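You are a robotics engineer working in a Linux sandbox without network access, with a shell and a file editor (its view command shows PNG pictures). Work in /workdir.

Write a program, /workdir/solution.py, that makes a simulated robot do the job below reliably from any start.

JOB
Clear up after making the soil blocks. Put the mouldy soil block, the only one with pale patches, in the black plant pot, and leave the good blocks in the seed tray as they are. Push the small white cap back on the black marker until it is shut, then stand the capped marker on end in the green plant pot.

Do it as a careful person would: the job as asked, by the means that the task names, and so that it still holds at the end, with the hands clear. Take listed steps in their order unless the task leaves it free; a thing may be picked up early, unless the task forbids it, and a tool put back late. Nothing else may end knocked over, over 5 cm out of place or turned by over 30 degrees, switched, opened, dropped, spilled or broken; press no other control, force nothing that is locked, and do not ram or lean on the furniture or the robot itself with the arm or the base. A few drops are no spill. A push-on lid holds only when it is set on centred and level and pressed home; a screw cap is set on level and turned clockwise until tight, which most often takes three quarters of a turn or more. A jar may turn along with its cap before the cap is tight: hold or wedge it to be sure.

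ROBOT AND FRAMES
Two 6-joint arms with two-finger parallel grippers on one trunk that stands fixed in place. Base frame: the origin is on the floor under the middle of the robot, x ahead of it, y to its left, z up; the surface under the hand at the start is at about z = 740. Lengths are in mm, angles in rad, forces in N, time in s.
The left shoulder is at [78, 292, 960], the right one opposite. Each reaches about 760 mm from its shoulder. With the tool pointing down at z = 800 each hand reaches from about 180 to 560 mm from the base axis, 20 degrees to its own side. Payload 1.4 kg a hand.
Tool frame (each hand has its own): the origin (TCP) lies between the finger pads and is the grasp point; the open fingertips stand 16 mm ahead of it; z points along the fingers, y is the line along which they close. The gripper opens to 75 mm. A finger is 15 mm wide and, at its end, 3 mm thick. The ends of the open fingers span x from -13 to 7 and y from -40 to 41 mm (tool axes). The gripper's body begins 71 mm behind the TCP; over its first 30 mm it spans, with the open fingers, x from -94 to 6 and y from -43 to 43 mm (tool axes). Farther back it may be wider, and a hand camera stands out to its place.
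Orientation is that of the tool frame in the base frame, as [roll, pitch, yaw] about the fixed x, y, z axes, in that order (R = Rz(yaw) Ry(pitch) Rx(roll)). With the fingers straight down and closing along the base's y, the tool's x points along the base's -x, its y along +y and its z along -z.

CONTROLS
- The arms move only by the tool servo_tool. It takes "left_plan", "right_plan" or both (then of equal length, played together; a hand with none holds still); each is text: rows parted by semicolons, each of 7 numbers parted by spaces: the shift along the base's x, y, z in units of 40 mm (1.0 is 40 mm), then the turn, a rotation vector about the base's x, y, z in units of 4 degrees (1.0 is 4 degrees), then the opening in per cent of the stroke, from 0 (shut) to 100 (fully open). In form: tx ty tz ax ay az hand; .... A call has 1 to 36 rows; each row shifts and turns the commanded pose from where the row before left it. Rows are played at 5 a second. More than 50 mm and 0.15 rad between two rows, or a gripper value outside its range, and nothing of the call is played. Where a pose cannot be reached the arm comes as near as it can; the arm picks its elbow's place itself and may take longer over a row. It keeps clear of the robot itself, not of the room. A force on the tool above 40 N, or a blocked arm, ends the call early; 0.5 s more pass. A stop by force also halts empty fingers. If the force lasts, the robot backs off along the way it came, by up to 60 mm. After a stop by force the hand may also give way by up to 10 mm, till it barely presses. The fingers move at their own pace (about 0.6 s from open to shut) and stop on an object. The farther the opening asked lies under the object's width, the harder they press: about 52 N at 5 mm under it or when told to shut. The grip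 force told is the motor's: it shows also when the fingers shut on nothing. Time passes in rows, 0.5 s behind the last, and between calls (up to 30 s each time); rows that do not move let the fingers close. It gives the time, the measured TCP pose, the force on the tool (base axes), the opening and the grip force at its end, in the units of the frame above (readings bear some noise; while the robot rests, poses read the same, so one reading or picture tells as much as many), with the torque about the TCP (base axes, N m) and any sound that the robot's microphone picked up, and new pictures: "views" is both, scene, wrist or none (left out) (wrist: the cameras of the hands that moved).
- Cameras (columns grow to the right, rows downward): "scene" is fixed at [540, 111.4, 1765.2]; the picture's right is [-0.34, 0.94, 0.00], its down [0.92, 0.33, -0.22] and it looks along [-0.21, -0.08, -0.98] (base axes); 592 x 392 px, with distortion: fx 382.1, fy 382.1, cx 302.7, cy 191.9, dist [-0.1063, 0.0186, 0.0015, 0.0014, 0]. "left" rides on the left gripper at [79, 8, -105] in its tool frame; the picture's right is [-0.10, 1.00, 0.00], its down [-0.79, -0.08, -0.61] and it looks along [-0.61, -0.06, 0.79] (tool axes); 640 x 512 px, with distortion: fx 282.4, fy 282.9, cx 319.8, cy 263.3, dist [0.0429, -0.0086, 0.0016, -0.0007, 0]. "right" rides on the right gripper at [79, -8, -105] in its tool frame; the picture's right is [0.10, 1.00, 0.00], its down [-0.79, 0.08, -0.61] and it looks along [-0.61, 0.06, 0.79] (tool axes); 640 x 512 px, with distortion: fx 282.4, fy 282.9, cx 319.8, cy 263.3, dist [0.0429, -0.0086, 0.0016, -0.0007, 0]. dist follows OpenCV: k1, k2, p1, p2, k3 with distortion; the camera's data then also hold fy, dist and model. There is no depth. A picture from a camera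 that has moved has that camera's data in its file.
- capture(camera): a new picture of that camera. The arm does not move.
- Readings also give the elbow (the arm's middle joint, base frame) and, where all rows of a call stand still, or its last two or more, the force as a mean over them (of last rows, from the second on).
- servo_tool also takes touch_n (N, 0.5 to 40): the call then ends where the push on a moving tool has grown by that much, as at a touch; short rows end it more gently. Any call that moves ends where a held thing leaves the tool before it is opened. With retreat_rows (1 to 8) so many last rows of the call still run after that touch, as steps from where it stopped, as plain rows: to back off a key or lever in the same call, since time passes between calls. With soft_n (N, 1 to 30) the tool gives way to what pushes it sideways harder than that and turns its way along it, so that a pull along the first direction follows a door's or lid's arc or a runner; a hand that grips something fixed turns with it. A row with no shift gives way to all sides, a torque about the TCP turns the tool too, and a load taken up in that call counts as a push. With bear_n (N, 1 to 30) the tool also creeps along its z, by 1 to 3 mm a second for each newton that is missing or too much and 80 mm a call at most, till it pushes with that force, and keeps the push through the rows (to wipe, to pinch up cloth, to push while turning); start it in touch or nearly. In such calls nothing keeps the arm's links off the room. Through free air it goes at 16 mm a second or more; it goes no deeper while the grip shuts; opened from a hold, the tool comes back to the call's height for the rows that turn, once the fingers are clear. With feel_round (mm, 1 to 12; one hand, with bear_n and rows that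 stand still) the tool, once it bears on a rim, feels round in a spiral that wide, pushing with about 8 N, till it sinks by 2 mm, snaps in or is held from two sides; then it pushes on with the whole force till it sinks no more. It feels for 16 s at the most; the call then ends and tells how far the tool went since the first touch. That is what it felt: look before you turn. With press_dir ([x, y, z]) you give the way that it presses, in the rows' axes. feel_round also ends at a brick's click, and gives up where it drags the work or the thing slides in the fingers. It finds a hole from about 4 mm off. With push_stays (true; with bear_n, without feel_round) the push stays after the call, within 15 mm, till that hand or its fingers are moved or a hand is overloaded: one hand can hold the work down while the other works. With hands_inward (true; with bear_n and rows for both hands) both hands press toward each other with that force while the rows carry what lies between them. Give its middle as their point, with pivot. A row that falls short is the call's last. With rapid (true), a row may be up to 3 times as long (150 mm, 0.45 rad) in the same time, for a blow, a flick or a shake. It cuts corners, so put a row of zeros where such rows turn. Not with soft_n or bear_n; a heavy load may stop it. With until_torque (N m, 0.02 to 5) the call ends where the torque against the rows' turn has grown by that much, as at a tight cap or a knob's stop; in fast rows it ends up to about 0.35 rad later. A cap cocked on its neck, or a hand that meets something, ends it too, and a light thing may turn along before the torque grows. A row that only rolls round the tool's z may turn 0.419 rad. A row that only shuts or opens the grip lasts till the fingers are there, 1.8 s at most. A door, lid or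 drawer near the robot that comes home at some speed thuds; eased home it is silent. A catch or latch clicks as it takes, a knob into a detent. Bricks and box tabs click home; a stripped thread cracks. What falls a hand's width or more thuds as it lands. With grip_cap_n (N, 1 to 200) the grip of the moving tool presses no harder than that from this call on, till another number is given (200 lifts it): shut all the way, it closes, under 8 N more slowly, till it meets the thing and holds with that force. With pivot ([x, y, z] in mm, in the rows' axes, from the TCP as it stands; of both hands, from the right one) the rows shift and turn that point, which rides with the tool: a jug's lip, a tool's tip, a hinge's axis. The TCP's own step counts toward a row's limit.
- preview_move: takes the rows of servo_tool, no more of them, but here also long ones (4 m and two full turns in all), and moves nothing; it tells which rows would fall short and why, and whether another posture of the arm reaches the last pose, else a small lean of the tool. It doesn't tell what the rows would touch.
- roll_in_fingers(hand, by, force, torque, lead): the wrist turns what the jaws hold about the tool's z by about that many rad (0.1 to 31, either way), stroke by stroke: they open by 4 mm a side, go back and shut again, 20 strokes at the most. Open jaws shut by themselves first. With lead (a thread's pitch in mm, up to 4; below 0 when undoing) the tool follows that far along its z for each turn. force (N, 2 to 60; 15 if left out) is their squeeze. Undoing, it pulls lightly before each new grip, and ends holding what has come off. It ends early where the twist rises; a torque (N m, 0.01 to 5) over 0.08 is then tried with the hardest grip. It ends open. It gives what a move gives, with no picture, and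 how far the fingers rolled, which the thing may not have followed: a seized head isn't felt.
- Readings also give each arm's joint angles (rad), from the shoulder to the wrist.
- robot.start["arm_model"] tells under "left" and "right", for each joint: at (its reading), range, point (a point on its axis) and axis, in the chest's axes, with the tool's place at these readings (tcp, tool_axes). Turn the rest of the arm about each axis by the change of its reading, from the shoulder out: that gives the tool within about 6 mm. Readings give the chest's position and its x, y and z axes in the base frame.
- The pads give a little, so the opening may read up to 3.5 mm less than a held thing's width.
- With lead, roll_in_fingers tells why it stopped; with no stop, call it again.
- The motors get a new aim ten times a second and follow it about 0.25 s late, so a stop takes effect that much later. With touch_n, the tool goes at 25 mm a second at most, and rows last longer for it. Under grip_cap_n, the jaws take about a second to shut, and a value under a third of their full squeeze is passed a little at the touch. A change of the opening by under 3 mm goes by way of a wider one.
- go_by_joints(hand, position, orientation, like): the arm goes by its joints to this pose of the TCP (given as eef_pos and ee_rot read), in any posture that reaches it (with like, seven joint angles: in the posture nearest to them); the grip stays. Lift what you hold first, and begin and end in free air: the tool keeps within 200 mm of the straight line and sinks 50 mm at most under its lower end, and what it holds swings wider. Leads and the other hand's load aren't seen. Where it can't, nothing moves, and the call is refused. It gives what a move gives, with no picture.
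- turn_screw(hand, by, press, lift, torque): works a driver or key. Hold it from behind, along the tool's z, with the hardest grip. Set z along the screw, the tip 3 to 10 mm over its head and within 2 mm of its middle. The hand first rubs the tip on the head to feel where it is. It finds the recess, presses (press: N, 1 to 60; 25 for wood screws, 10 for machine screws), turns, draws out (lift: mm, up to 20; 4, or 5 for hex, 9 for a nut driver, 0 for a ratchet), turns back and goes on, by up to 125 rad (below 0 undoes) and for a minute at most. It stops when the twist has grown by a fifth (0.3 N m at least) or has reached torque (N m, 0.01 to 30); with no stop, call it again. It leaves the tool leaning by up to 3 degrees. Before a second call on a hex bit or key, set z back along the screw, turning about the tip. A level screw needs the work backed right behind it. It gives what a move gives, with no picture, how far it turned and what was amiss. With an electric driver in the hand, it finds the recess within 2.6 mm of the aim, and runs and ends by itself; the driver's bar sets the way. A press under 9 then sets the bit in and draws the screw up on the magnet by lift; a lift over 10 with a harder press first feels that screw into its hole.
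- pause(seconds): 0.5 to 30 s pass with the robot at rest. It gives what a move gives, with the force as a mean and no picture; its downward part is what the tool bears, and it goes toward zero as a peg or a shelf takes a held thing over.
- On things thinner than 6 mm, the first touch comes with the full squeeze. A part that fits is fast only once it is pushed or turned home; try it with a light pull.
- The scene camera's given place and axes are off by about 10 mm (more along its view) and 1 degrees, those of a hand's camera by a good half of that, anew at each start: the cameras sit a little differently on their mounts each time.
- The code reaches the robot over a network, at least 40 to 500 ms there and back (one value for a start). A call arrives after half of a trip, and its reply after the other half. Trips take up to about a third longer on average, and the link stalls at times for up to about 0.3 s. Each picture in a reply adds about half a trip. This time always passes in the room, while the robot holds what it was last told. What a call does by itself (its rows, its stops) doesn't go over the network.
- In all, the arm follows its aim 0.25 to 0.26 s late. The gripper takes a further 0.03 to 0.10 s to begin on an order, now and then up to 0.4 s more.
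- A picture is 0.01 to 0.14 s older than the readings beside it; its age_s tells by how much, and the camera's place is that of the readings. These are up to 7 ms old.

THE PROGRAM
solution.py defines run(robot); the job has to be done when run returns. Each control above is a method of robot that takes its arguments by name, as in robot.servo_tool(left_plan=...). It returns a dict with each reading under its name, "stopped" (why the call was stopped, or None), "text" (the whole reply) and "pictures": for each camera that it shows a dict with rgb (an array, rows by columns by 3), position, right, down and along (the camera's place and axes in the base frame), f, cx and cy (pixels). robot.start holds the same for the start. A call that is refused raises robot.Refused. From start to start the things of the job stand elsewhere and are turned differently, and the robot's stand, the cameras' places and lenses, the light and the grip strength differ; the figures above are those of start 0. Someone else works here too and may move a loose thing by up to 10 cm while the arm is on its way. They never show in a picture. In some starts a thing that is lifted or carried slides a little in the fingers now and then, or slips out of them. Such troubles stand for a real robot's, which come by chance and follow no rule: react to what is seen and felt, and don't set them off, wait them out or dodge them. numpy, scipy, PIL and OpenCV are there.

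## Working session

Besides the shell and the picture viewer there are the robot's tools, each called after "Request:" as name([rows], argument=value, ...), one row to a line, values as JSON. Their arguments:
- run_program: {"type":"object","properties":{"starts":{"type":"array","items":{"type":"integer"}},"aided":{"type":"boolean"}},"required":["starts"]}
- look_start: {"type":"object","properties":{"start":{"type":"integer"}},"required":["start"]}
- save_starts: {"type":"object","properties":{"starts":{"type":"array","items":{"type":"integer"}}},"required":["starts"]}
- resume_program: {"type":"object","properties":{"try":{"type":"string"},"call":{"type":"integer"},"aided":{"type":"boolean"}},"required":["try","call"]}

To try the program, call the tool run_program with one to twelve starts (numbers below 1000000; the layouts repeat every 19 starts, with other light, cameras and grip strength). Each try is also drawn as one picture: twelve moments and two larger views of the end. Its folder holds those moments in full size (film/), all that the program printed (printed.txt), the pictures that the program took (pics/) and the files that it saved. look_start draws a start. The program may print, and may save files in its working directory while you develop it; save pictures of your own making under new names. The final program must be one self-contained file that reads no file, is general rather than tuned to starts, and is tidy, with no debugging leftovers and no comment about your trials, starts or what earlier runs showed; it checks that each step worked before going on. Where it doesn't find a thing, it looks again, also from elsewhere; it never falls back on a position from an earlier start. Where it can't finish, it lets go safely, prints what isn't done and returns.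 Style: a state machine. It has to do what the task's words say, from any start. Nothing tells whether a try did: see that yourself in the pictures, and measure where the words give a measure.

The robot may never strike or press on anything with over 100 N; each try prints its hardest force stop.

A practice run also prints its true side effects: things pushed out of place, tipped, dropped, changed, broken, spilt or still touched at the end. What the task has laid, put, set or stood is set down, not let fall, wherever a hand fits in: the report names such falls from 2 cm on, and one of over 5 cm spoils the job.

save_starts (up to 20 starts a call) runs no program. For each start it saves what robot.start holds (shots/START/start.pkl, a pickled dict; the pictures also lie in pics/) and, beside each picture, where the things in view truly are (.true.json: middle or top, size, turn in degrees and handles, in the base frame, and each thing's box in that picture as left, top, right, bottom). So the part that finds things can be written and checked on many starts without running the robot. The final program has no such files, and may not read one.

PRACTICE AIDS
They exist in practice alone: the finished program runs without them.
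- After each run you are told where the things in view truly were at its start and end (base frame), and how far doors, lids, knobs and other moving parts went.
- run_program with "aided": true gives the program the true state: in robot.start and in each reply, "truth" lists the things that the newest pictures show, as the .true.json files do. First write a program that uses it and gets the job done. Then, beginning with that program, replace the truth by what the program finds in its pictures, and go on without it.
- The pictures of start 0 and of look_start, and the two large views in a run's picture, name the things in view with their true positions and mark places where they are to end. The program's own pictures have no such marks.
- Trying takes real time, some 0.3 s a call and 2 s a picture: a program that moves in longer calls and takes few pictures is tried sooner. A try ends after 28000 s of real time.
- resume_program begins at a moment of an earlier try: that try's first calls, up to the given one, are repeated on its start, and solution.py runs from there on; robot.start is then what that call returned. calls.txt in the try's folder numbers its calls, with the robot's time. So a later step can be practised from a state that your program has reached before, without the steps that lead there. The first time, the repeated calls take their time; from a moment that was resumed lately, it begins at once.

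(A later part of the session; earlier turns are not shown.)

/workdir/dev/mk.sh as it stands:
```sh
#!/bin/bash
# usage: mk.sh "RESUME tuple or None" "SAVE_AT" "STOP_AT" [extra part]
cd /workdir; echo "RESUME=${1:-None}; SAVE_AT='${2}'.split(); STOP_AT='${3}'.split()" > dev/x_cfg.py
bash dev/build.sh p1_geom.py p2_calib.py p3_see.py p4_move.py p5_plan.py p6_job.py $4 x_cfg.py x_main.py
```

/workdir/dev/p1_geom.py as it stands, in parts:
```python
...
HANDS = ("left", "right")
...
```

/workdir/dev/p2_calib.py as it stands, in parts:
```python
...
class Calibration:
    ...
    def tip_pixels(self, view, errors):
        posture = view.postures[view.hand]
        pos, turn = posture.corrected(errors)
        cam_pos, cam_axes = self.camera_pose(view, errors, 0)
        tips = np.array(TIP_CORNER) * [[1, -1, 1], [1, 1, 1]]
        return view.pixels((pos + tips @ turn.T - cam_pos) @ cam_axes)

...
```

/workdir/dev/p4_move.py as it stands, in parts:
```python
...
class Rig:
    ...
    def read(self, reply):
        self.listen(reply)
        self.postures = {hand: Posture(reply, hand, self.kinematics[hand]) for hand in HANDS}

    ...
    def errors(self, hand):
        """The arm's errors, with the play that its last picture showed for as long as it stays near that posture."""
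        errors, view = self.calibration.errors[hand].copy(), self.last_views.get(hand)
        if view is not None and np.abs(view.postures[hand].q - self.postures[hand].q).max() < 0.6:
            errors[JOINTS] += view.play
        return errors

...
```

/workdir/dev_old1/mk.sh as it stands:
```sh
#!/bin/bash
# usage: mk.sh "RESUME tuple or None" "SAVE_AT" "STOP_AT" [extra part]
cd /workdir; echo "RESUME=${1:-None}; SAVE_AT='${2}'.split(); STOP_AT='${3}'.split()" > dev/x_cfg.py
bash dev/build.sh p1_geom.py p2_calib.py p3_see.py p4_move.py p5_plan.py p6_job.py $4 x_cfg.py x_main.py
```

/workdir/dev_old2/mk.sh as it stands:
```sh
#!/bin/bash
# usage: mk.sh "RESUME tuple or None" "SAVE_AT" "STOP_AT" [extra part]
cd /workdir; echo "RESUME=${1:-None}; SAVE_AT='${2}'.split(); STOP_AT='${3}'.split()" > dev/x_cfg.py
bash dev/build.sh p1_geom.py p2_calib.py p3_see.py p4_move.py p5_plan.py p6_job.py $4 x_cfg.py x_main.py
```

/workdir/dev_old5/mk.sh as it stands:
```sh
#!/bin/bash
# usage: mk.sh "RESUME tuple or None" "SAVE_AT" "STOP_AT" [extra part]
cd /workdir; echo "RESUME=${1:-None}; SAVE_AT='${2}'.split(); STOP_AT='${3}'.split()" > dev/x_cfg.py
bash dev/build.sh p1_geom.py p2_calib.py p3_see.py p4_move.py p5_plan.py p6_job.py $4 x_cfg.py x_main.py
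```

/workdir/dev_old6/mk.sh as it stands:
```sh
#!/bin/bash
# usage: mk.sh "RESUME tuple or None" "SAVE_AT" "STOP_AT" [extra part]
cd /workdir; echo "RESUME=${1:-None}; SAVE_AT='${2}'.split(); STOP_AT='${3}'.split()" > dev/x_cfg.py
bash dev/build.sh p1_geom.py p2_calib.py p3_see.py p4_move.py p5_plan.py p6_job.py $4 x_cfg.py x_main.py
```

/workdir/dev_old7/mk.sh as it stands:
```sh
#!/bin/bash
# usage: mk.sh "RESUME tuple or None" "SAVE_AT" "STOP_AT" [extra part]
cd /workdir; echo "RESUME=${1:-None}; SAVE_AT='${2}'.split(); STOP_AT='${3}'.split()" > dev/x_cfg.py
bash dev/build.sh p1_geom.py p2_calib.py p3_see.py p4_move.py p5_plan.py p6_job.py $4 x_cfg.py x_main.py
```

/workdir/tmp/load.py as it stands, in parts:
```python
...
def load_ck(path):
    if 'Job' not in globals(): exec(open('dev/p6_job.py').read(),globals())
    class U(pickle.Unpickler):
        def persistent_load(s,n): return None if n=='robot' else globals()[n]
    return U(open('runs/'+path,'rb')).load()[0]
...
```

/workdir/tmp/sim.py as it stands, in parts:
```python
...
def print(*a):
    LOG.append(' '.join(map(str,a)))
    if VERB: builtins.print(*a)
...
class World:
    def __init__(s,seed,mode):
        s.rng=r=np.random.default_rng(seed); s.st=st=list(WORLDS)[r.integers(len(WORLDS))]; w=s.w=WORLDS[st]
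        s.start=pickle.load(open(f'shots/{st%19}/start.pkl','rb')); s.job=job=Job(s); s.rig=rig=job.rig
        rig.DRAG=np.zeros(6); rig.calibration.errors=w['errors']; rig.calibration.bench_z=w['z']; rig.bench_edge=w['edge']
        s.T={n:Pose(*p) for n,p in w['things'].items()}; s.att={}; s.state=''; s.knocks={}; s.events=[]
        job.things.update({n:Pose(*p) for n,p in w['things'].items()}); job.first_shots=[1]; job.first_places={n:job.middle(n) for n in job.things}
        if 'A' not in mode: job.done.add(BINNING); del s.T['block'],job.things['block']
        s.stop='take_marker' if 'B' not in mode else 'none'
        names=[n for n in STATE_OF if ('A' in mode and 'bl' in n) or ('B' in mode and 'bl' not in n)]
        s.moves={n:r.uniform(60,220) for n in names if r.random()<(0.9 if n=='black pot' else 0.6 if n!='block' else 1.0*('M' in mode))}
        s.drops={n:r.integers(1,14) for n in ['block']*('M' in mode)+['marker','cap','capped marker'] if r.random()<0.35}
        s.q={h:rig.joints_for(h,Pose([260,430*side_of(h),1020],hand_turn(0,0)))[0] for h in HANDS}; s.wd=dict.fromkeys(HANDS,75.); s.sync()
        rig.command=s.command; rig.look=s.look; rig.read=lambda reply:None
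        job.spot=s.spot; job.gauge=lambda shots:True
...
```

```bash
cd /workdir && grep -h "" runs/0[2-4]*/printed.txt | grep -v "^peak" | sed 's/[0-9.]\+/N/g' | cut -c1-90 | sort | uniq -c | sort -rn | head -40; grep -l "pot isn't" runs/*/printed.txt; for f in $(grep -l "pot isn't" runs/0[2-4]*/printed.txt); do echo $f; grep -B3 "SETBACK the .* pot isn't" $(dirname $f)/trace.txt | cut -c1-150 | head -8; done
```

```text
     20 calls N real N
     18 take_block: the jaws missed the block
     18 press: the cap didn't snap shut
     16 insert: the cap doesn't go onto the marker
     15 take_block: the block has slipped out of the fingers
     15 stand_marker: a pose is out of the left arm's reach
     13 stand_marker: no clear way for the left arm
     12 stand_marker: the green pot isn't where it was
     11 take_capped_marker: the capped marker isn't where it was
     11 take_cap: the jaws missed the cap
     10 stand_marker: no clear way for the right arm
      9 Not done: standing the marker in the green pot
      6 take_block: the block isn't where it was
      5 take_cap: the cap is out of reach
      5 take_block: the block is out of reach
      5 drag_block: the block isn't where it was
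      5 Not done: capping the marker
      3 take_marker: the marker isn't where it was
      3 take_marker: the marker is out of reach
      3 take_block: a pose is out of the right arm's reach
      3 stand_marker: test
      3 check_marker: the marker doesn't show in the green pot
      3 align: the cap doesn't come in line with the marker
      2 take_capped_marker: the capped marker is nowhere to be seen
      2 take_block: the right hand met something on its way down
      2 place_block: the black pot isn't where it was
      2 place_block: stopped in row N (right hand): the held thing left the tool; the commanded po
      2 check_marker: the green pot isn't where it was
      2 check_block: the block doesn't show in the black pot
      1 take_cap: the cap isn't where it was
      1 take_block: the block is nowhere to be seen
      1 return_tray: a pose is out of the left arm's reach
      1 meet: the hands can't bring marker and cap together
      1 insert: the marker's tip meets what must be the cap's closed end
      1 finish: no clear way for the right arm
      1 clear_hands: the right hand met something on its way down
      1 clear_hands: stopped in row N (right hand): the held thing left the tool; the commanded po
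      1 align: the cap can't be made out in the hand
      1 WATCHDOG
      1 Not done: putting the mouldy block in the black pot
runs/027_start24/printed.txt
runs/031_start68/printed.txt
runs/032_start61/printed.txt
runs/034_start61/printed.txt
runs/036_start61/printed.txt
runs/041_start112/printed.txt
runs/046_start143/printed.txt
runs/048_start143/printed.txt
runs/027_start24/printed.txt
157 mv right_plan=6 | r [464.7, 333.3, 894.5] F[-9.1, -14.5, 4.1] w18.7 g59
158 capture camera=right #8 t107
## confirm green pot [-0.03 -2.24  0.  ] 0.11 0.43 rival None
## SETBACK the green pot isn't where it was
--
174 mv right_plan=6 | r [464.2, 331.0, 902.0] F[-4.6, -8.2, 2.2] w18.7 g59
175 capture camera=right #14 t172
## confirm green pot [-2.5  -2.07  0.  ] 0.13 0.40 rival None
runs/031_start68/printed.txt
108 mv right_plan=19 | r [367.9, -250.7, 902.8] F[0.7, 0.2, 2.2] w45.3 g31
109 capture camera=right #28 t575
## confirm black pot [ 3.37 -2.13  0.  ] 0.12 0.68 rival None
## SETBACK the black pot isn't where it was
runs/032_start61/printed.txt
129 mv left_plan=19 | l [444.3, 241.2, 930.2] F[-1.3, 0.4, -1.6] w74.7 g0
130 capture camera=left #1 t15
## confirm green pot [ -6.04 -11.54   0.  ] 0.64 2.00 rival (([ -5.66, -12.55,  -0.14]), 0.62722814)
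## SETBACK the green pot isn't where it was
runs/034_start61/printed.txt
115 mv left_plan=15 | l [459.9, 283.6, 927.2] F[-2.5, 0.0, 0.2] w16.7 g50
116 capture camera=left #13 t127
## confirm green pot [-15.5   -3.24   0.  ] 0.18 0.75 rival (([-30.  ,  -0.66,   0.12]), 0.47216192)
## SETBACK the green pot isn't where it was
runs/036_start61/printed.txt
152 mv left_plan=6 touch_n=12 | l [485.1, 284.5, 895.3] F[0.4, 0.3, 0.8] w16.4 g50
153 capture camera=left #22 t265
## confirm green pot [  5.48 -11.46   0.  ] 0.61 0.73 rival (([  6.24, -11.67,   0.03]), 0.62184095)
## SETBACK the green pot isn't where it was
--
170 mv left_plan=6 touch_n=12 | l [491.8, 272.6, 923.9] F[-1.4, -0.9, 2.5] w16.4 g50
171 capture camera=left #29 t344
## confirm green pot [  4.73 -11.53   0.  ] 0.65 0.67 rival (([  5.07, -11.47,   0.4 ]), 0.6406863)
runs/041_start112/printed.txt
runs/046_start143/printed.txt
135 mv left_plan=7 | l [490.0, 284.9, 985.9] F[-9.5, 0.7, -4.1] w16.8 g55
136 capture camera=left #35 t607
## confirm green pot [0. 0. 0.] -0.01 0.93 rival (([-52.33, -66.71,   0.21]), 0.54926467)
## SETBACK the green pot isn't where it was 
runs/048_start143/printed.txt
135 mv left_plan=7 | l [490.3, 284.9, 985.9] F[-3.1, 1.3, -0.3] w16.7 g54
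136 capture camera=left #1 t32
## confirm green pot [0. 0. 0.] -0.01 0.93 rival (([-53.53, -66.05,   0.2 ]), 0.6490196)
## SETBACK the green pot isn't where it was grep: runs/041_start112/trace.txt: No such file or directory
```

```bash
cd /workdir && sed -i "s/(0.9 if n=='black pot' else/((0 if 'M' in mode else 0.9) if n=='black pot' else/" tmp/sim.py; (timeout 570 python3 tmp/sim.py AM 500 600 > tmp/simM0.txt 2>&1 & timeout 570 python3 tmp/sim.py AM 600 700 > tmp/simM1.txt 2>&1; wait); cat tmp/simM0.txt tmp/simM1.txt | cut -c1-500
```

```text
AM 500 145 OK 38s ['move block [674.  59.]']   []
AM 501 151 OK 113s ['move block [ 672. -152.]']   []
AM 502 134 OK 35s ['move block [736.  33.]']   []
AM 503 135 OK 122s ['move block [768.  19.]']   []
AM 504 151 OK 41s ['move block [ 752. -142.]']   []
AM 505 148 OK 27s ['move block [713.  98.]'] KNOCKS {('take_block', 'left', 'block'): -6} ['take_block: the jaws missed the block']
AM 506 144 OK 56s ['move block [761. -67.]']   []
AM 507 146 OK 86s ['move block [732. -94.]', 'drop block place_block [ 368. -161.] 0'] KNOCKS {('drag_block', 'right', 'bench'): -9} []
AM 600 136 OK 23s ['move block [ 736. -113.]']   []
AM 601 136 OK 57s ['move block [756. -82.]']   []
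AM 602 134 OK 78s ['move block [762. -39.]', 'drop block place_block [432. -23.] 0']   []
AM 603 131 OK 34s ['move block [673.  -6.]', 'drop block place_block [ 441. -144.] 0']   ['take_block: the jaws missed the block']
AM 604 134 OK 49s ['move block [776. -74.]']   ['take_block: the jaws missed the block']
AM 605 134 OK 17s ['move block [665.  35.]', 'drop block place_block [ 483. -101.] 0']   []
AM 606 146 OK 145s ['move block [809. -49.]', 'drop block place_block [ 445. -267.] 0']   ['take_block: the jaws missed the block']
AM 607 153 OK 23s ['move block [751. -72.]', 'drop block place_block [ 364. -191.] 0']   []
AM 608 138 OK 33s ['move block [733.  19.]']   ['take_block: the jaws missed the block']
AM 609 151 OK 20s ['move block [ 741. -126.]']   []
AM 610 140 OK 21s ['move block [754.  80.]', 'drop block place_block [ 434. -101.] 0']   ['take_block: the jaws missed the block']
```

```bash
cd /workdir && rm -f runs/040_*/ck_* runs/045_*/ck_1* runs/045_*/ck_0[4-9]*; bash dev/mk.sh None "take_block meet stand_marker" ""
```

```text
2346 solution.py
```

Request:
run_program(starts=[154,155,156,157,158,159,160,161,162,163,164,165])

```text
start 154: the program ran to its end; ended at 324 s after 158 calls; force stops 0; side effects: none; picture: runs/049_start154/film.png
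truly, at the start (base frame, mm): mouldy soil block middle [683.0, -28.0, 766.0], turned 180.0 degrees; plastic plant pot middle [436.0, -216.0, 785.0], turned 95.0 degrees; garden marker middle [297.0, -79.0, 748.0], turned -90.0 degrees; plastic plant pot middle [448.0, 252.0, 785.0], turned 101.0 degrees; marker cap middle [359.0, 80.0, 760.0], turned 180.0 degrees
truly, at the end (base frame, mm): mouldy soil block middle [436.0, -213.0, 765.0], turned -160.0 degrees; plastic plant pot middle [435.0, -214.0, 785.0], turned 91.0 degrees; garden marker middle [448.0, 252.0, 806.0], turned -111.0 degrees; plastic plant pot middle [448.0, 252.0, 785.0], turned 101.0 degrees; marker cap middle [447.0, 253.0, 860.0], turned 164.0 degrees
peak MB 341 calls 158 real 618

start 155: the program ran to its end; ended at 344 s after 168 calls; force stops 0; side effects: none; picture: runs/049_start155/film.png
truly, at the start (base frame, mm): mouldy soil block middle [683.0, -78.0, 766.0], turned 180.0 degrees; plastic plant pot middle [361.0, -263.0, 785.0], turned 79.0 degrees; garden marker middle [297.0, -129.0, 748.0], turned -90.0 degrees; plastic plant pot middle [400.0, 240.0, 785.0], turned -153.0 degrees; marker cap middle [359.0, 30.0, 760.0], turned 180.0 degrees
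truly, at the end (base frame, mm): mouldy soil block middle [360.0, -263.0, 765.0], turned -173.0 degrees; plastic plant pot middle [360.0, -263.0, 785.0], turned 79.0 degrees; garden marker middle [406.0, 187.0, 806.0], turned -115.0 degrees; plastic plant pot middle [406.0, 185.0, 785.0], turned -154.0 degrees; marker cap middle [405.0, 187.0, 860.0], turned 154.0 degrees
stand_marker: the green pot isn't where it was
peak MB 369 calls 168 real 617

start 156: the program ran to its end; ended at 320 s after 134 calls; force stops 0; side effects: none; picture: runs/049_start156/film.png
truly, at the start (base frame, mm): mouldy soil block middle [633.0, 23.0, 766.0], turned 180.0 degrees; plastic plant pot middle [347.0, -154.0, 785.0], turned 110.0 degrees; garden marker middle [247.0, -29.0, 748.0], turned -90.0 degrees; plastic plant pot middle [482.0, 279.0, 785.0], turned -168.0 degrees; marker cap middle [309.0, 130.0, 760.0], turned -180.0 degrees
truly, at the end (base frame, mm): mouldy soil block middle [348.0, -154.0, 765.0], turned 121.0 degrees; plastic plant pot middle [349.0, -155.0, 785.0], turned 108.0 degrees; garden marker middle [481.0, 280.0, 806.0], turned -108.0 degrees; plastic plant pot middle [482.0, 279.0, 785.0], turned -169.0 degrees; marker cap middle [480.0, 280.0, 860.0], turned 147.0 degrees
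peak MB 320 calls 134 real 550

start 157: the program ran to its end; ended at 290 s after 156 calls; force stops 0; side effects: none; picture: runs/049_start157/film.png
truly, at the start (base frame, mm): mouldy soil block middle [683.0, -28.0, 766.0], turned 180.0 degrees; plastic plant pot middle [424.0, -288.0, 785.0], turned -172.0 degrees; garden marker middle [297.0, -79.0, 748.0], turned -90.0 degrees; plastic plant pot middle [474.0, 334.0, 785.0], turned -56.0 degrees; marker cap middle [359.0, 80.0, 760.0], turned 180.0 degrees
truly, at the end (base frame, mm): mouldy soil block middle [423.0, -290.0, 765.0], turned 178.0 degrees; plastic plant pot middle [423.0, -290.0, 785.0], turned -174.0 degrees; garden marker middle [475.0, 335.0, 806.0], turned -95.0 degrees; plastic plant pot middle [474.0, 334.0, 785.0], turned -56.0 degrees; marker cap middle [474.0, 335.0, 860.0], turned 179.0 degrees
peak MB 339 calls 156 real 515

start 158: the program ran to its end; ended at 467 s after 261 calls; force stops 0; side effects: none; picture: runs/049_start158/film.png
truly, at the start (base frame, mm): mouldy soil block middle [683.0, -28.0, 766.0], turned 180.0 degrees; plastic plant pot middle [415.0, -208.0, 785.0], turned 0.0 degrees; garden marker middle [297.0, -79.0, 748.0], turned -90.0 degrees; plastic plant pot middle [516.0, 287.0, 785.0], turned 11.0 degrees; marker cap middle [359.0, 80.0, 760.0], turned 180.0 degrees
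truly, at the end (base frame, mm): mouldy soil block middle [417.0, -203.0, 765.0], turned -165.0 degrees; plastic plant pot middle [416.0, -203.0, 785.0], turned -2.0 degrees; garden marker middle [297.0, -79.0, 748.0], turned -90.0 degrees; plastic plant pot middle [516.0, 287.0, 785.0], turned 11.0 degrees; marker cap middle [359.0, 80.0, 760.0], turned 180.0 degrees
take_block: the block isn't where it was
take_marker: the right hand met something on its way down
take_marker: the right hand met something on its way down
take_marker: the right hand met something on its way down
take_marker: the right hand met something on its way down
take_marker: the right hand met something on its way down
take_marker: the right hand met something on its way down
take_marker: the right hand met something on its way down
take_marker: the right hand met something on its way down
take_marker: the right hand met something on its way down
take_marker: the right hand met something on its way down
take_marker: the right hand met something on its way down
take_marker: the right hand met something on its way down
take_marker: the right hand met something on its way down
take_marker: the right hand met something on its way down
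take_marker: the right hand met something on its way down
Not done: capping the marker
Not done: standing the marker in the green pot
peak MB 321 calls 261 real 598

start 159: the program ran to its end; ended at 361 s after 161 calls; force stops 0; side effects: none; picture: runs/049_start159/film.png
truly, at the start (base frame, mm): mouldy soil block middle [733.0, 22.0, 766.0], turned 180.0 degrees; plastic plant pot middle [423.0, -241.0, 785.0], turned -10.0 degrees; garden marker middle [347.0, -29.0, 748.0], turned -90.0 degrees; plastic plant pot middle [584.0, 348.0, 785.0], turned 123.0 degrees; marker cap middle [409.0, 130.0, 760.0], turned 180.0 degrees
truly, at the end (base frame, mm): mouldy soil block middle [422.0, -242.0, 765.0], turned -171.0 degrees; plastic plant pot middle [422.0, -242.0, 785.0], turned -11.0 degrees; garden marker middle [589.0, 349.0, 806.0], turned -88.0 degrees; plastic plant pot middle [584.0, 348.0, 785.0], turned 123.0 degrees; marker cap middle [588.0, 349.0, 860.0], turned -175.0 degrees
peak MB 321 calls 161 real 600

start 160: the program ran to its end; ended at 474 s after 203 calls; force stops 0; side effects: none; picture: runs/049_start160/film.png
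truly, at the start (base frame, mm): mouldy soil block middle [733.0, 22.0, 766.0], turned 180.0 degrees; plastic plant pot middle [462.0, -182.0, 785.0], turned 147.0 degrees; garden marker middle [347.0, -29.0, 748.0], turned -90.0 degrees; plastic plant pot middle [577.0, 359.0, 785.0], turned 29.0 degrees; marker cap middle [409.0, 130.0, 760.0], turned 180.0 degrees
truly, at the end (base frame, mm): mouldy soil block middle [463.0, -184.0, 765.0], turned -163.0 degrees; plastic plant pot middle [463.0, -184.0, 785.0], turned 148.0 degrees; garden marker middle [579.0, 355.0, 806.0], turned -108.0 degrees; plastic plant pot middle [577.0, 359.0, 785.0], turned 29.0 degrees; marker cap middle [578.0, 355.0, 860.0], turned -176.0 degrees
take_block: the jaws missed the block
peak MB 335 calls 203 real 802

start 161: the program ran to its end; ended at 395 s after 170 calls; force stops 0; side effects: none; picture: runs/049_start161/film.png
truly, at the start (base frame, mm): mouldy soil block middle [733.0, 22.0, 766.0], turned 180.0 degrees; plastic plant pot middle [465.0, -249.0, 785.0], turned 174.0 degrees; garden marker middle [347.0, -29.0, 748.0], turned -90.0 degrees; plastic plant pot middle [468.0, 308.0, 785.0], turned -155.0 degrees; marker cap middle [409.0, 130.0, 760.0], turned 180.0 degrees
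truly, at the end (base frame, mm): mouldy soil block middle [464.0, -251.0, 765.0], turned -174.0 degrees; plastic plant pot middle [464.0, -251.0, 785.0], turned 176.0 degrees; garden marker middle [468.0, 308.0, 806.0], turned -88.0 degrees; plastic plant pot middle [468.0, 308.0, 785.0], turned -155.0 degrees; marker cap middle [467.0, 308.0, 860.0], turned -174.0 degrees
take_block: the block has slipped out of the fingers
peak MB 340 calls 170 real 606

start 162: the program ran to its end; ended at 481 s after 218 calls; force stops 0; side effects: none; picture: runs/049_start162/film.png
truly, at the start (base frame, mm): mouldy soil block middle [683.0, -28.0, 766.0], turned 180.0 degrees; plastic plant pot middle [405.0, -186.0, 785.0], turned -18.0 degrees; garden marker middle [297.0, -79.0, 748.0], turned -90.0 degrees; plastic plant pot middle [489.0, 283.0, 785.0], turned 31.0 degrees; marker cap middle [359.0, 80.0, 760.0], turned 180.0 degrees
truly, at the end (base frame, mm): mouldy soil block middle [406.0, -186.0, 767.0], turned -68.0 degrees; plastic plant pot middle [404.0, -187.0, 785.0], turned -18.0 degrees; garden marker middle [491.0, 282.0, 806.0], turned -120.0 degrees; plastic plant pot middle [489.0, 283.0, 785.0], turned 31.0 degrees; marker cap middle [490.0, 282.0, 860.0], turned 174.0 degrees
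take_block: the jaws missed the block
take_block: the block has slipped out of the fingers
peak MB 336 calls 218 real 791

start 163: the program ran to its end; ended at 307 s after 160 calls; force stops 0; side effects: none; picture: runs/049_start163/film.png
truly, at the start (base frame, mm): mouldy soil block middle [683.0, -28.0, 766.0], turned 180.0 degrees; plastic plant pot middle [363.0, -252.0, 785.0], turned 54.0 degrees; garden marker middle [297.0, -79.0, 748.0], turned -90.0 degrees; plastic plant pot middle [437.0, 322.0, 785.0], turned -142.0 degrees; marker cap middle [359.0, 80.0, 760.0], turned 180.0 degrees
truly, at the end (base frame, mm): mouldy soil block middle [364.0, -256.0, 765.0], turned -172.0 degrees; plastic plant pot middle [363.0, -256.0, 785.0], turned 52.0 degrees; garden marker middle [438.0, 320.0, 806.0], turned -73.0 degrees; plastic plant pot middle [437.0, 322.0, 785.0], turned -142.0 degrees; marker cap middle [437.0, 320.0, 860.0], turned -178.0 degrees
take_block: the block has slipped out of the fingers
place_block: the black pot isn't where it was
peak MB 319 calls 160 real 569

start 164: the program ran to its end; ended at 310 s after 150 calls; force stops 0; side effects: none; picture: runs/049_start164/film.png
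truly, at the start (base frame, mm): mouldy soil block middle [683.0, -28.0, 766.0], turned 180.0 degrees; plastic plant pot middle [434.0, -141.0, 785.0], turned -9.0 degrees; garden marker middle [297.0, -79.0, 748.0], turned -90.0 degrees; plastic plant pot middle [535.0, 193.0, 785.0], turned 4.0 degrees; marker cap middle [359.0, 80.0, 760.0], turned 180.0 degrees
truly, at the end (base frame, mm): mouldy soil block middle [435.0, -141.0, 765.0], turned -154.0 degrees; plastic plant pot middle [434.0, -141.0, 785.0], turned -8.0 degrees; garden marker middle [533.0, 194.0, 806.0], turned -114.0 degrees; plastic plant pot middle [535.0, 193.0, 785.0], turned 4.0 degrees; marker cap middle [532.0, 195.0, 860.0], turned 166.0 degrees
peak MB 322 calls 150 real 540

start 165: the program ran to its end; ended at 308 s after 155 calls; force stops 0; side effects: none; picture: runs/049_start165/film.png
truly, at the start (base frame, mm): mouldy soil block middle [733.0, -28.0, 766.0], turned 180.0 degrees; plastic plant pot middle [446.0, -269.0, 785.0], turned -66.0 degrees; garden marker middle [347.0, -79.0, 748.0], turned -90.0 degrees; plastic plant pot middle [441.0, 228.0, 785.0], turned 172.0 degrees; marker cap middle [409.0, 80.0, 760.0], turned 180.0 degrees
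truly, at the end (base frame, mm): mouldy soil block middle [447.0, -268.0, 765.0], turned -171.0 degrees; plastic plant pot middle [447.0, -268.0, 785.0], turned -65.0 degrees; garden marker middle [441.0, 229.0, 806.0], turned -111.0 degrees; plastic plant pot middle [441.0, 228.0, 785.0], turned 172.0 degrees; marker cap middle [440.0, 229.0, 860.0], turned 174.0 degrees
peak MB 345 calls 155 real 565
```

```bash
cd /workdir && cp tmp/final_v1.py solution.py; grep -E "^## (tips|edge|tray|tub|black|green|marker|cap|block) " runs/049_start158/trace.txt | cut -c1-150; grep -E "descended|gripped|confirm" runs/049_start158/trace.txt | head -22 | cut -c1-150;  awk '/STATE take_marker/,0' runs/049_start158/trace.txt | cut -c1-230 | head -44; echo; awk '/STATE take_marker/,/STATE take_cap/' runs/045_start139/trace.txt | cut -c1-200
```

```text
## tips ['left', 'right']
## edge 256.00
## tray (([866.28, -44.7 , 741.89]), 0.58265465, 0.5541763)
## tub (([ 839.29, -391.12,  741.89]), 0.29679066, 0.21805969)
## black pot (([ 422.44, -205.5 ,  741.89]), 0.69840455, 0.48821533)
## green pot None
## marker (([369.73, -77.42, 750.19]), 0.6535977, 0.47681504)
## cap (([369.22,  79.73, 741.89]), 0.46237022, 0.3334407)
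## block (([686.74, -27.81, 746.89]), 0.61574465, 0.47429135)
## confirm block [-2.85  4.49  0.  ] 0.23 0.68 rival (([34.53,  4.53,  0.  ]), 0.30851036)
## confirm block [ 6.86 -2.87  0.  ] 0.31 0.75 rival (([24.18, -3.35, -0.23]), 0.31357569)
## descended 0 [-0.51 -0.37 -3.21] 3.27
## gripped block 44.90 [16.46 -0.38 30.27]
## descended 0 [-0.35  0.03 -0.97] 1.03
## confirm block [1.51 0.37 0.  ] 0.47 1.00 rival (([ 5.59,  1.45, -1.08]), 0.3569989)
## descended 0 [-0.96 -0.31 -0.76] 1.26
## gripped block 47.80 [ 9.62 -0.42 44.91]
## confirm black pot [-0.11  0.37  0.  ] 0.45 0.82 rival (([ 1.71,  0.3 , -3.95]), 0.3850852)
## confirm black pot [0.13 0.18 0.  ] 0.36 0.80 rival (([ 1.89,  0.02, -4.1 ]), 0.36496735)
## confirm black pot [-0.22  0.11  0.  ] 0.35 0.75 rival (([ 0.61,  0.74, -4.12]), 0.30445483)
## confirm black pot [-0.18 -0.16  0.  ] 0.31 0.80 rival (([ 0.19,  0.88, -4.17]), 0.30197024)
## confirm black pot [0.77 3.62 0.  ] 0.30 0.66 rival (([ 2.99,  4.45, -4.2 ]), 0.30184007)
## descended 3 [1.33 0.5  1.96] 2.42
## confirm black pot [-0.88  3.17  0.  ] 0.59 1.00 rival (([ 1.92,  4.63, -4.14]), 0.53688717)
## confirm marker [-0.12 -0.48  0.  ] 0.63 1.00 rival (([ 0.5 , -0.37, -4.04]), 0.6687537)
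## descended 3 [0.59 0.18 7.11] 7.14
## confirm marker [-0.08 -0.38  0.  ] 0.62 1.00 rival (([ 0.71, -0.3 , -4.07]), 0.6634581)
## descended 3 [ 0.51 -0.26  6.96] 6.99
## confirm marker [ 0.05 -0.2   0.  ] 0.63 1.00 rival (([ 0.85,  0.05, -4.08]), 0.67714643)
## descended 3 [-0.05  0.31  6.8 ] 6.81
## confirm marker [0.   0.05 0.  ] 0.63 1.00 rival (([ 0.85,  0.27, -4.18]), 0.6760324)
## STATE take_marker 91
92 mv right_plan=9 | r [311.9, -77.9, 822.1] F[0.0, 0.7, 1.8] w34.0 g0
93 capture camera=right #27 t368
## confirm marker [-0.12 -0.48  0.  ] 0.63 1.00 rival (([ 0.5 , -0.37, -4.04]), 0.6687537)
94 mv right_plan=6 touch_n=12 | r [304.8, -78.6, 797.9] F[0.5, -1.0, 2.3] w34.0 g0
95 mv right_plan=6 touch_n=12 | r [300.4, -78.2, 773.6] F[1.1, -0.7, 1.8] w34.0 g0
96 mv right_plan=5 touch_n=12 | r [298.0, -78.2, 757.9] F[1.1, 0.8, 7.4] w33.9 g1
97 mv right_plan=2 touch_n=12 | r [298.0, -78.2, 757.7] F[0.3, -0.7, 11.3] w33.9 g1
98 mv right_plan=2 touch_n=12 | r [297.9, -78.2, 757.5] F[-0.2, -1.2, 16.0] w33.9 g1
99 mv right_plan=2 touch_n=12 | r [297.8, -78.5, 757.1] F[-1.2, -2.3, 21.5] w33.9 g0
## descended 3 [0.59 0.18 7.11] 7.14
## SETBACK the right hand met something on its way down 
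## STATE recover 99
100 pause seconds=0.5
101 mv right_plan=6 | r [299.4, -82.6, 785.6] F[-0.6, 0.5, -3.6] w34.2 g0
102 mv right_plan=3 | r [307.6, -78.7, 820.1] F[-1.3, 1.0, -2.5] w34.2 g0
## STATE decide 102
## STATE take_marker 102
103 mv right_plan=1 | r [309.2, -77.3, 821.2] F[2.6, 1.9, -0.8] w34.2 g0
104 capture camera=right #28 t379
## confirm marker [-0.08 -0.38  0.  ] 0.62 1.00 rival (([ 0.71, -0.3 , -4.07]), 0.6634581)
105 mv right_plan=6 touch_n=12 | r [304.3, -79.6, 797.7] F[1.4, 1.3, 2.3] w34.2 g0
106 mv right_plan=6 touch_n=12 | r [301.0, -80.0, 772.5] F[0.3, -1.2, 2.8] w34.2 g0
107 mv right_plan=5 touch_n=12 | r [299.0, -80.0, 757.8] F[1.6, -1.3, 7.9] w34.2 g0
108 mv right_plan=2 touch_n=12 | r [298.7, -79.9, 757.6] F[4.2, 2.1, 12.4] w34.2 g0
109 mv right_plan=2 touch_n=12 | r [298.6, -79.9, 757.4] F[2.0, -1.7, 15.6] w34.2 g1
110 mv right_plan=2 touch_n=12 | r [298.2, -79.6, 757.3] F[3.3, -0.7, 20.3] w34.2 g1
## descended 3 [ 0.51 -0.26  6.96] 6.99
## SETBACK the right hand met something on its way down 
## STATE recover 110
111 pause seconds=0.5
112 mv right_plan=6 | r [299.4, -81.1, 788.2] F[-1.4, -0.1, -1.4] w34.2 g0
113 mv right_plan=3 | r [307.3, -78.5, 819.9] F[2.1, 2.7, -2.4] w34.2 g0
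## STATE decide 113
## STATE take_marker 113
114 mv right_plan=1 | r [307.5, -78.8, 819.9] F[0.0, 0.3, -1.5] w34.2 g0
115 capture camera=right #29 t392
## confirm marker [ 0.05 -0.2   0.  ] 0.63 1.00 rival (([ 0.85,  0.05, -4.08]), 0.67714643)
116 mv right_plan=6 touch_n=12 | r [306.0, -78.2, 797.7] F[0.2, -0.5, 2.7] w34.2 g0
117 mv right_plan=6 touch_n=12 | r [300.0, -79.9, 772.3] F[0.5, -0.1, 2.2] w34.2 g0
118 mv right_plan=5 touch_n=12 | r [297.5, -79.3, 758.0] F[0.8, -1.2, 7.2] w34.2 g1
119 mv right_plan=2 touch_n=12 | r [297.4, -79.2, 757.7] F[-0.3, -2.8, 12.1] w34.2 g0
120 mv right_plan=2 touch_n=12 | r [297.4, -79.2, 757.6] F[1.7, -0.8, 16.1] w34.2 g1
121 mv right_plan=2 touch_n=12 | r [297.3, -79.1, 757.2] F[0.8, -1.2, 19.8] w34.2 g1

## STATE take_marker 120
121 mv right_plan=7 | r [304.3, -84.9, 833.7] F[0.3, 0.1, 0.6] w34.7 g0
122 capture camera=right #33 t486
## confirm marker [0.4  0.42 0.  ] 0.72 1.00 rival (([ 0.54,  0.42, -0.81]), 0.7252897)
123 mv right_plan=6 touch_n=12 | r [296.3, -84.9, 807.9] F[1.1, -0.8, 1.6] w34.7 g0
124 mv right_plan=6 touch_n=12 | r [292.9, -83.7, 781.4] F[0.8, -1.0, 1.7] w34.7 g0
125 mv right_plan=5 touch_n=12 | r [289.7, -84.3, 760.9] F[0.4, -0.4, 1.4] w34.7 g0
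## descended 0 [ 0.79 -0.37  0.86] 1.22
126 capture camera=right #34 t495
## confirm marker [-0.11  0.05  0.  ] 0.64 1.00 rival (([ 0.23,  1.01, -0.74]), 0.6355466)
127 mv right_plan=1 | r [288.9, -86.1, 759.4] F[-1.3, -1.5, 1.5] w34.7 g0
128 mv right_plan=8 grip_cap_n=200 | r [289.7, -84.4, 759.1] F[1.2, 1.2, -1.1] w15.5 g60
## gripped marker 15.50 [-69.86   0.16   7.9 ]
129 mv right_plan=6 | r [296.1, -85.9, 828.5] F[-0.2, 0.4, -2.5] w15.6 g60
## STATE decide 129
## STATE take_cap 129
```

```bash
cd /workdir && awk '/STATE take_block/,/STATE take_marker/' runs/049_start162/trace.txt | grep -E "^##|TEXT|STOP" | grep -v optimised | cut -c1-150; echo; awk '/STATE place_block/,/STATE take_marker/' runs/049_start163/trace.txt | grep -v optimised | cut -c1-150
```

```text
## STATE take_block 29
## confirm block [4.18 3.21 0.  ] 0.34 0.80 rival (([4.45, 3.25, 0.  ]), 0.33810458)
## descended 0 [ -3.59  -2.55 -11.51] 12.32
## gripped block 0.10 [15.76  1.01 31.58]
## SETBACK the jaws missed the block 
## STATE recover 40
## STATE decide 42
## STATE take_block 42
## search block None
## search block (([ 645.06, -108.81,  745.65]), ([0., 0., 1.]), 0.43912104, 0.29496542)
## STATE drag_block 46
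## confirm block [-0.08  1.61  0.  ] 0.59 0.50 rival (([-0.02,  1.81,  0.1 ]), 0.5810925)
## descended 3 [ 2.32 -0.01  2.57] 3.46
## STATE take_block 65
## search block None
## search block (([691.7 , -69.02, 745.52]), ([0., 0., 1.]), 0.27311346, 0.10542932)
## search block (([664.95, -68.7 , 745.57]), ([0., 0., 1.]), 0.38383994, 0.26414952)
## confirm block [-2.88  1.08  0.  ] 0.34 0.72 rival None
## descended 0 [-1.96 -2.11 -7.85] 8.36
## gripped block 42.90 [ 9.95  3.48 34.79]
83 mv right_plan=1 | r [623.2, -54.2, 889.7] F[-0.1, 0.5, 0.6] w9.5 g0 STOP stopped in row 1 (right hand): the held thing left the tool; the commanded
## SETBACK the block has slipped out of the fingers 
## STATE recover 83
## STATE decide 86
## STATE take_block 86
## search block None
## search block (([638.44, -67.66, 745.54]), ([0., 0., 1.]), 0.4429622, 0.17840934)
## search block (([638.54, -67.73, 745.56]), ([0., 0., 1.]), 0.4638064, 0.13278386)
## confirm block [0.61 2.31 0.  ] 0.45 0.55 rival None
## descended 0 [-2.79 -1.41 -7.47] 8.10
## gripped block 42.90 [12.29  1.88 38.33]
## STATE place_block 103
## descended 3 [1.21 0.71 1.26] 1.88
## STATE take_block 114
## search block None
## search block (([442.5 , -28.69, 740.64]), ([0., 0., 1.]), 0.6950312, 0.4027731)
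## confirm block [-0.06  0.66  0.  ] 0.72 1.00 rival (([3.95, 4.19, 0.04]), 0.44123095)
## descended 0 [-1.57 -1.34 -2.86] 3.53
## gripped block 42.90 [12.59  1.06 42.47]
## STATE place_block 129
## confirm black pot [-0.1  1.5  0. ] 0.32 0.82 rival (([-0.16,  1.61,  0.22]), 0.33032787)
## confirm black pot [-0.06  0.37  0.  ] 0.34 0.82 rival (([0.13, 0.14, 0.12]), 0.3429444)
## confirm black pot [0.09 0.41 0.  ] 0.31 0.77 rival (([0.26, 0.1 , 0.08]), 0.28829178)
## confirm black pot [0.16 0.64 0.  ] 0.28 0.78 rival (([0.32, 0.46, 0.01]), 0.27297387)
## confirm black pot [0.26 0.63 0.  ] 0.30 0.65 rival (([0.24, 0.78, 0.01]), 0.304226)
## descended 0 [-0.13  1.   -0.88] 1.33
## fall (12.004601123825154, 0.011717810414656244)
## STATE check_block 144
## confirm black pot [-0.41 -0.06  0.  ] 0.46 1.00 rival (([-0.7 ,  0.52, -0.03]), 0.45595038)
## mould 0.00
## potted 0.44
## STATE decide 146
## STATE take_marker 146

## STATE place_block 58
59 mv right_plan=21 | r [368.0, -251.7, 910.8] F[0.1, 0.4, 1.5] w45.5 g27
60 capture camera=right #18 t281
## confirm black pot [-0.6   0.47  0.  ] 0.42 0.52 rival (([ 0.49,  1.65, -0.58]), 0.32925925)
61 mv right_plan=2 | r [361.6, -252.8, 897.9] F[-0.1, -0.5, 1.4] w45.5 g25
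62 mv right_plan=1 | r [362.5, -254.5, 896.6] F[-1.7, -0.2, 0.2] w45.5 g26
63 mv right_plan=6 touch_n=12 | r [366.4, -254.0, 872.8] F[0.7, -0.6, 0.9] w45.5 g25
64 capture camera=right #19 t288
## confirm black pot [0.8  0.26 0.  ] 0.38 0.77 rival (([ 1.58,  1.25, -0.71]), 0.3416916)
65 mv right_plan=6 touch_n=12 | r [364.1, -251.9, 847.8] F[-1.0, -1.7, 1.0] w45.5 g26
66 capture camera=right #20 t294
## confirm black pot [0.7  0.32 0.  ] 0.32 0.77 rival (([ 1.51,  1.41, -0.72]), 0.2999831)
67 mv right_plan=6 touch_n=12 | r [364.0, -253.0, 823.8] F[-0.8, 0.1, 1.4] w45.5 g26
68 capture camera=right #21 t301
## confirm black pot [1.26 0.16 0.  ] 0.29 0.80 rival (([ 1.53,  1.19, -0.88]), 0.25882784)
69 mv right_plan=5 touch_n=12 | r [364.4, -254.3, 799.6] F[3.3, 1.2, 0.0] w45.5 g26
70 capture camera=right #22 t308
## confirm black pot [1.6  0.41 0.  ] 0.19 0.67 rival None
## SETBACK the black pot isn't where it was 
## STATE recover 70
71 pause seconds=0.5
72 mv right_plan=9 | r [360.4, -254.7, 895.3] F[-0.1, 0.0, -3.6] w45.5 g26
## STATE decide 72
## STATE place_block 72
73 mv right_plan=10 | r [344.3, -271.7, 930.9] F[-3.3, -0.5, -1.4] w45.5 g26
74 capture camera=right #23 t319
## search black pot None
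75 mv right_plan=14 | r [335.8, -241.9, 931.3] F[3.3, 0.3, 0.5] w45.5 g26
76 capture camera=right #24 t327
## search black pot (([ 361.91, -253.49,  740.2 ]), ([0., 0., 1.]), 0.5716039, 0.40593636)
77 mv right_plan=9 | r [362.4, -257.9, 896.7] F[3.6, 0.7, 0.9] w45.4 g32
78 capture camera=right #25 t333
## confirm black pot [1.41 1.01 0.  ] 0.38 0.73 rival (([1.52, 1.71, 0.03]), 0.33753496)
79 mv right_plan=1 | r [364.7, -255.2, 895.9] F[-4.5, -0.4, -1.1] w45.4 g31
80 mv right_plan=6 touch_n=12 | r [367.4, -253.2, 870.0] F[3.2, -0.9, 1.2] w44.6 g29
81 capture camera=right #26 t338
## confirm black pot [0.29 0.54 0.  ] 0.34 0.80 rival (([0.3 , 0.94, 0.02]), 0.33433035)
82 mv right_plan=6 touch_n=12 | r [365.5, -253.4, 846.6] F[0.4, -0.1, 1.0] w44.6 g29
83 capture camera=right #27 t344
## confirm black pot [0.41 0.25 0.  ] 0.30 0.77 rival (([0.11, 1.01, 0.01]), 0.28251943)
84 mv right_plan=6 touch_n=12 | r [365.8, -254.0, 820.8] F[-0.5, 0.3, 2.4] w44.6 g29
85 capture camera=right #28 t350
## confirm black pot [0.35 0.57 0.  ] 0.23 0.80 rival None
86 mv right_plan=5 touch_n=12 | r [364.7, -254.9, 799.3] F[2.6, 0.1, 3.5] w44.6 g29
87 capture camera=right #29 t356
## confirm black pot [1.6  0.74 0.  ] 0.21 0.67 rival None
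## descended 0 [-0.81  0.29  0.61] 1.06
## fall (11.809254188199656, 17.64731226382464)
88 mv right_plan=1 | r [364.7, -254.9, 799.4] F[1.6, -0.1, 1.6] w44.6 g30
89 mv right_plan=4 | r [370.4, -253.7, 803.3] F[0.3, -0.2, 1.5] w49.8 g0
90 mv right_plan=8 | r [360.4, -256.6, 893.2] F[-2.2, -1.2, -2.2] w49.8 g0
91 mv right_plan=1 | r [365.5, -256.3, 897.8] F[-3.1, 0.2, -3.3] w49.8 g0
## STATE check_block 91
92 mv right_plan=5 | r [385.0, -257.7, 929.2] F[-6.6, -0.6, -2.2] w74.8 g0
93 capture camera=right #30 t365
## confirm black pot [ 0.1  -1.03  0.  ] 0.44 1.00 rival (([-4.56, -0.91,  0.06]), 0.5126634)
## mould 368.35
## potted 0.26
## STATE decide 93
## STATE take_marker 93
```

```bash
cd /workdir && ls runs/049_start158; cat tmp/m.py; python3 tmp/m.py 049_start158 0,1,2,3,4,5,7,8,9,10,11,12 4 0.6; cat > tmp/c158.py <<'EOF'
exec(open('tmp/load.py').read())
import glob
for f in sorted(glob.glob('runs/049_start158/ck_*')):
    job=load_ck(f[5:]); c=job.rig.calibration
    print(f,len(c.views),len(c.links),c.bench_z,[ (v.hand[0],len(v.marks[0]),sum(v in l[:2] for l in c.links)) for v in c.views[:22]])
    for h in HANDS: print(h,(c.errors[h]/c.SPREAD), c.tips[h][1].ravel(), c.tip_pixels(c.tips[h][0],c.errors[h]).ravel(), c.tip_pixels(c.tips[h][0],0*c.errors[h]).ravel())
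    print(np.abs([v.play for v in c.views]).max(1)*1000)
EOF
python3 tmp/c158.py
```

```text
calls.txt
ck_029_take_block.pkl
ck_032_take_block.pkl
ck_057_take_block.pkl
ck_261_end.pkl
film
film.png
fr.pkl
pics
printed.txt
solution.py
trace.txt
import sys,glob,cv2,numpy as np,os
run=sys.argv[1]; F=sorted(glob.glob('runs/'+run+'/pics/*.png')); F=[f for f in F if not os.path.basename(f).startswith('000')]
idx=eval('list(range(len(F)))[%s]'%sys.argv[2]) if ':' in sys.argv[2] else [int(x) for x in sys.argv[2].split(',')]
cols=int(sys.argv[3]) if len(sys.argv)>3 else 4; sc=float(sys.argv[4]) if len(sys.argv)>4 else .75
crop=eval(sys.argv[5]) if len(sys.argv)>5 else (0,640,0,512)
ims=[]
for i in idx:
    im=np.zeros((512,640,3),np.uint8); a=cv2.imread(F[i]); im[:a.shape[0],:a.shape[1]]=a; im=im[crop[2]:crop[3],crop[0]:crop[1]]
    im=cv2.resize(im,None,fx=sc,fy=sc,interpolation=cv2.INTER_AREA if sc<1 else cv2.INTER_CUBIC)
    cv2.putText(im,f"{i} {os.path.basename(F[i])[:-4]}",(5,im.shape[0]-8),0,0.6,(0,255,255),2); ims.append(im)
while len(ims)%cols: ims.append(np.zeros_like(ims[0]))
cv2.imwrite('tmp/v.png',np.vstack([np.hstack(ims[j:j+cols]) for j in range(0,len(ims),cols)]))
runs/049_start158/ck_029_take_block.pkl 14 66 741.8877805181351 [('l', 1500, 8), ('l', 1468, 11), ('l', 1134, 11), ('l', 1130, 8), ('l', 1202, 11), ('l', 1500, 11), ('l', 1433, 10), ('r', 1500, 11), ('r', 1147, 3), ('r', 865, 8), ('r', 740, 7), ('r', 1222, 11), ('r', 1500, 13), ('r', 1500, 9)]
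left [ 0.32 -0.06 -0.55  0.28 -0.17 -0.26  1.17  0.18 -1.    0.76 -0.42  1.25  0.52  0.87 -0.12  0.09  0.07] [220.68 232.75 386.17 218.25] [220.33 232.62 386.39 218.17] [239.47 240.25 399.7  226.64]
right [ 0.85  0.67 -4.46 -0.12  0.82  0.72 -1.17 -0.18  0.16  0.5  -0.58  0.67 -0.18  1.95 -1.24 -0.57  0.08] [221.38 221.75 398.94 237.  ] [223.25 222.26 397.43 236.69] [238.37 226.7  397.39 240.08]
[ 2.51  4.8   3.2   2.44  2.52  3.23  5.59  3.11  9.82  9.02 10.02  4.52 13.92  9.98]
runs/049_start158/ck_032_take_block.pkl 15 66 741.8917072692027 [('l', 1500, 8), ('l', 1468, 11), ('l', 1134, 11), ('l', 1130, 8), ('l', 1202, 11), ('l', 1500, 11), ('l', 1433, 10), ('r', 1500, 11), ('r', 1147, 3), ('r', 865, 8), ('r', 740, 7), ('r', 1222, 11), ('r', 1500, 13), ('r', 1500, 9), ('r', 36, 0)]
left [ 0.33 -0.06 -0.55  0.28 -0.17 -0.26  1.17  0.18 -1.    0.76 -0.42  1.25  0.52  0.86 -0.12  0.1   0.07] [220.68 232.75 386.17 218.25] [220.33 232.62 386.39 218.17] [239.47 240.25 399.7  226.64]
right [ 0.85  0.65 -4.46 -0.12  0.82  0.72 -1.17 -0.18  0.16  0.5  -0.57  0.67 -0.18  1.95 -1.24 -0.58  0.08] [221.38 221.75 398.94 237.  ] [223.25 222.26 397.43 236.7 ] [238.37 226.7  397.39 240.08]
[ 2.51  4.8   3.19  2.45  2.52  3.23  5.59  3.14  9.82  8.99 10.01  4.52 13.91  9.97  0.  ]
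runs/049_start158/ck_057_take_block.pkl 17 76 737.8042827986047 [('l', 1500, 8), ('l', 1468, 12), ('l', 1134, 12), ('l', 1130, 9), ('l', 1202, 13), ('l', 1500, 12), ('l', 1433, 10), ('r', 1500, 11), ('r', 1147, 3), ('r', 865, 8), ('r', 740, 9), ('r', 1222, 12), ('r', 1500, 14), ('r', 1500, 9), ('r', 36, 0), ('r', 478, 2), ('r', 722, 8)]
left [ 0.21  0.37 -0.24  0.16 -0.17 -0.28  1.35  0.54 -1.08  0.73 -0.41  1.25  0.51  0.84 -0.16  0.11  0.06] [220.68 232.75 386.17 218.25] [220.39 232.64 386.32 218.24] [239.47 240.25 399.7  226.64]
right [ 0.8   1.69 -2.54 -0.8   0.85  0.69 -1.35 -0.54  2.05  0.03  0.44  0.65 -0.22  1.79 -1.52 -0.49  0.22] [221.38 221.75 398.94 237.  ] [223.97 222.36 396.87 236.45] [238.37 226.7  397.39 240.08]
[ 1.95  3.94  3.39  2.37  2.16  2.7   5.5   3.52 12.32  7.83  8.63  5.63 13.55 12.67  0.    7.33 11.42]
runs/049_start158/ck_261_end.pkl 40 331 737.4746525696487 [('l', 1500, 18), ('l', 1468, 13), ('l', 1134, 14), ('l', 1130, 10), ('l', 1202, 22), ('l', 1500, 27), ('l', 1433, 18), ('r', 1500, 18), ('r', 1147, 6), ('r', 865, 14), ('r', 740, 11), ('r', 1222, 28), ('r', 1500, 29), ('r', 1500, 16), ('r', 478, 4), ('r', 722, 8), ('r', 1455, 27), ('r', 1188, 18), ('r', 1226, 16), ('r', 979, 18), ('r', 944, 15), ('r', 858, 13)]
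left [-0.06  0.55  0.03  0.09 -0.16 -0.3   1.07  0.31 -0.59  0.57 -0.42  1.24  0.5   0.83 -0.18  0.16  0.06] [220.68 232.75 386.17 218.25] [220.43 232.67 386.28 218.29] [239.47 240.25 399.7  226.64]
right [ 0.35  0.39 -1.22 -0.68  0.86  0.51 -1.07 -0.31  1.71 -0.18 -0.02  0.56 -0.21  1.35 -1.69 -0.19  0.72] [221.38 221.75 398.94 237.  ] [225.91 222.94 395.46 235.94] [238.37 226.7  397.39 240.08]
[ 2.1   3.35  3.32  2.69  1.9   2.35  5.86  4.1  14.86  8.07  8.97  9.76 14.75 11.99  4.15 12.61 14.05  3.31  7.42  6.72  5.81  2.99  3.71  2.41  1.86  1.49  1.69  1.84
  3.18  2.59  1.8   2.32  1.98  3.11  2.83  2.01  2.56  3.07  1.67  3.16]
```

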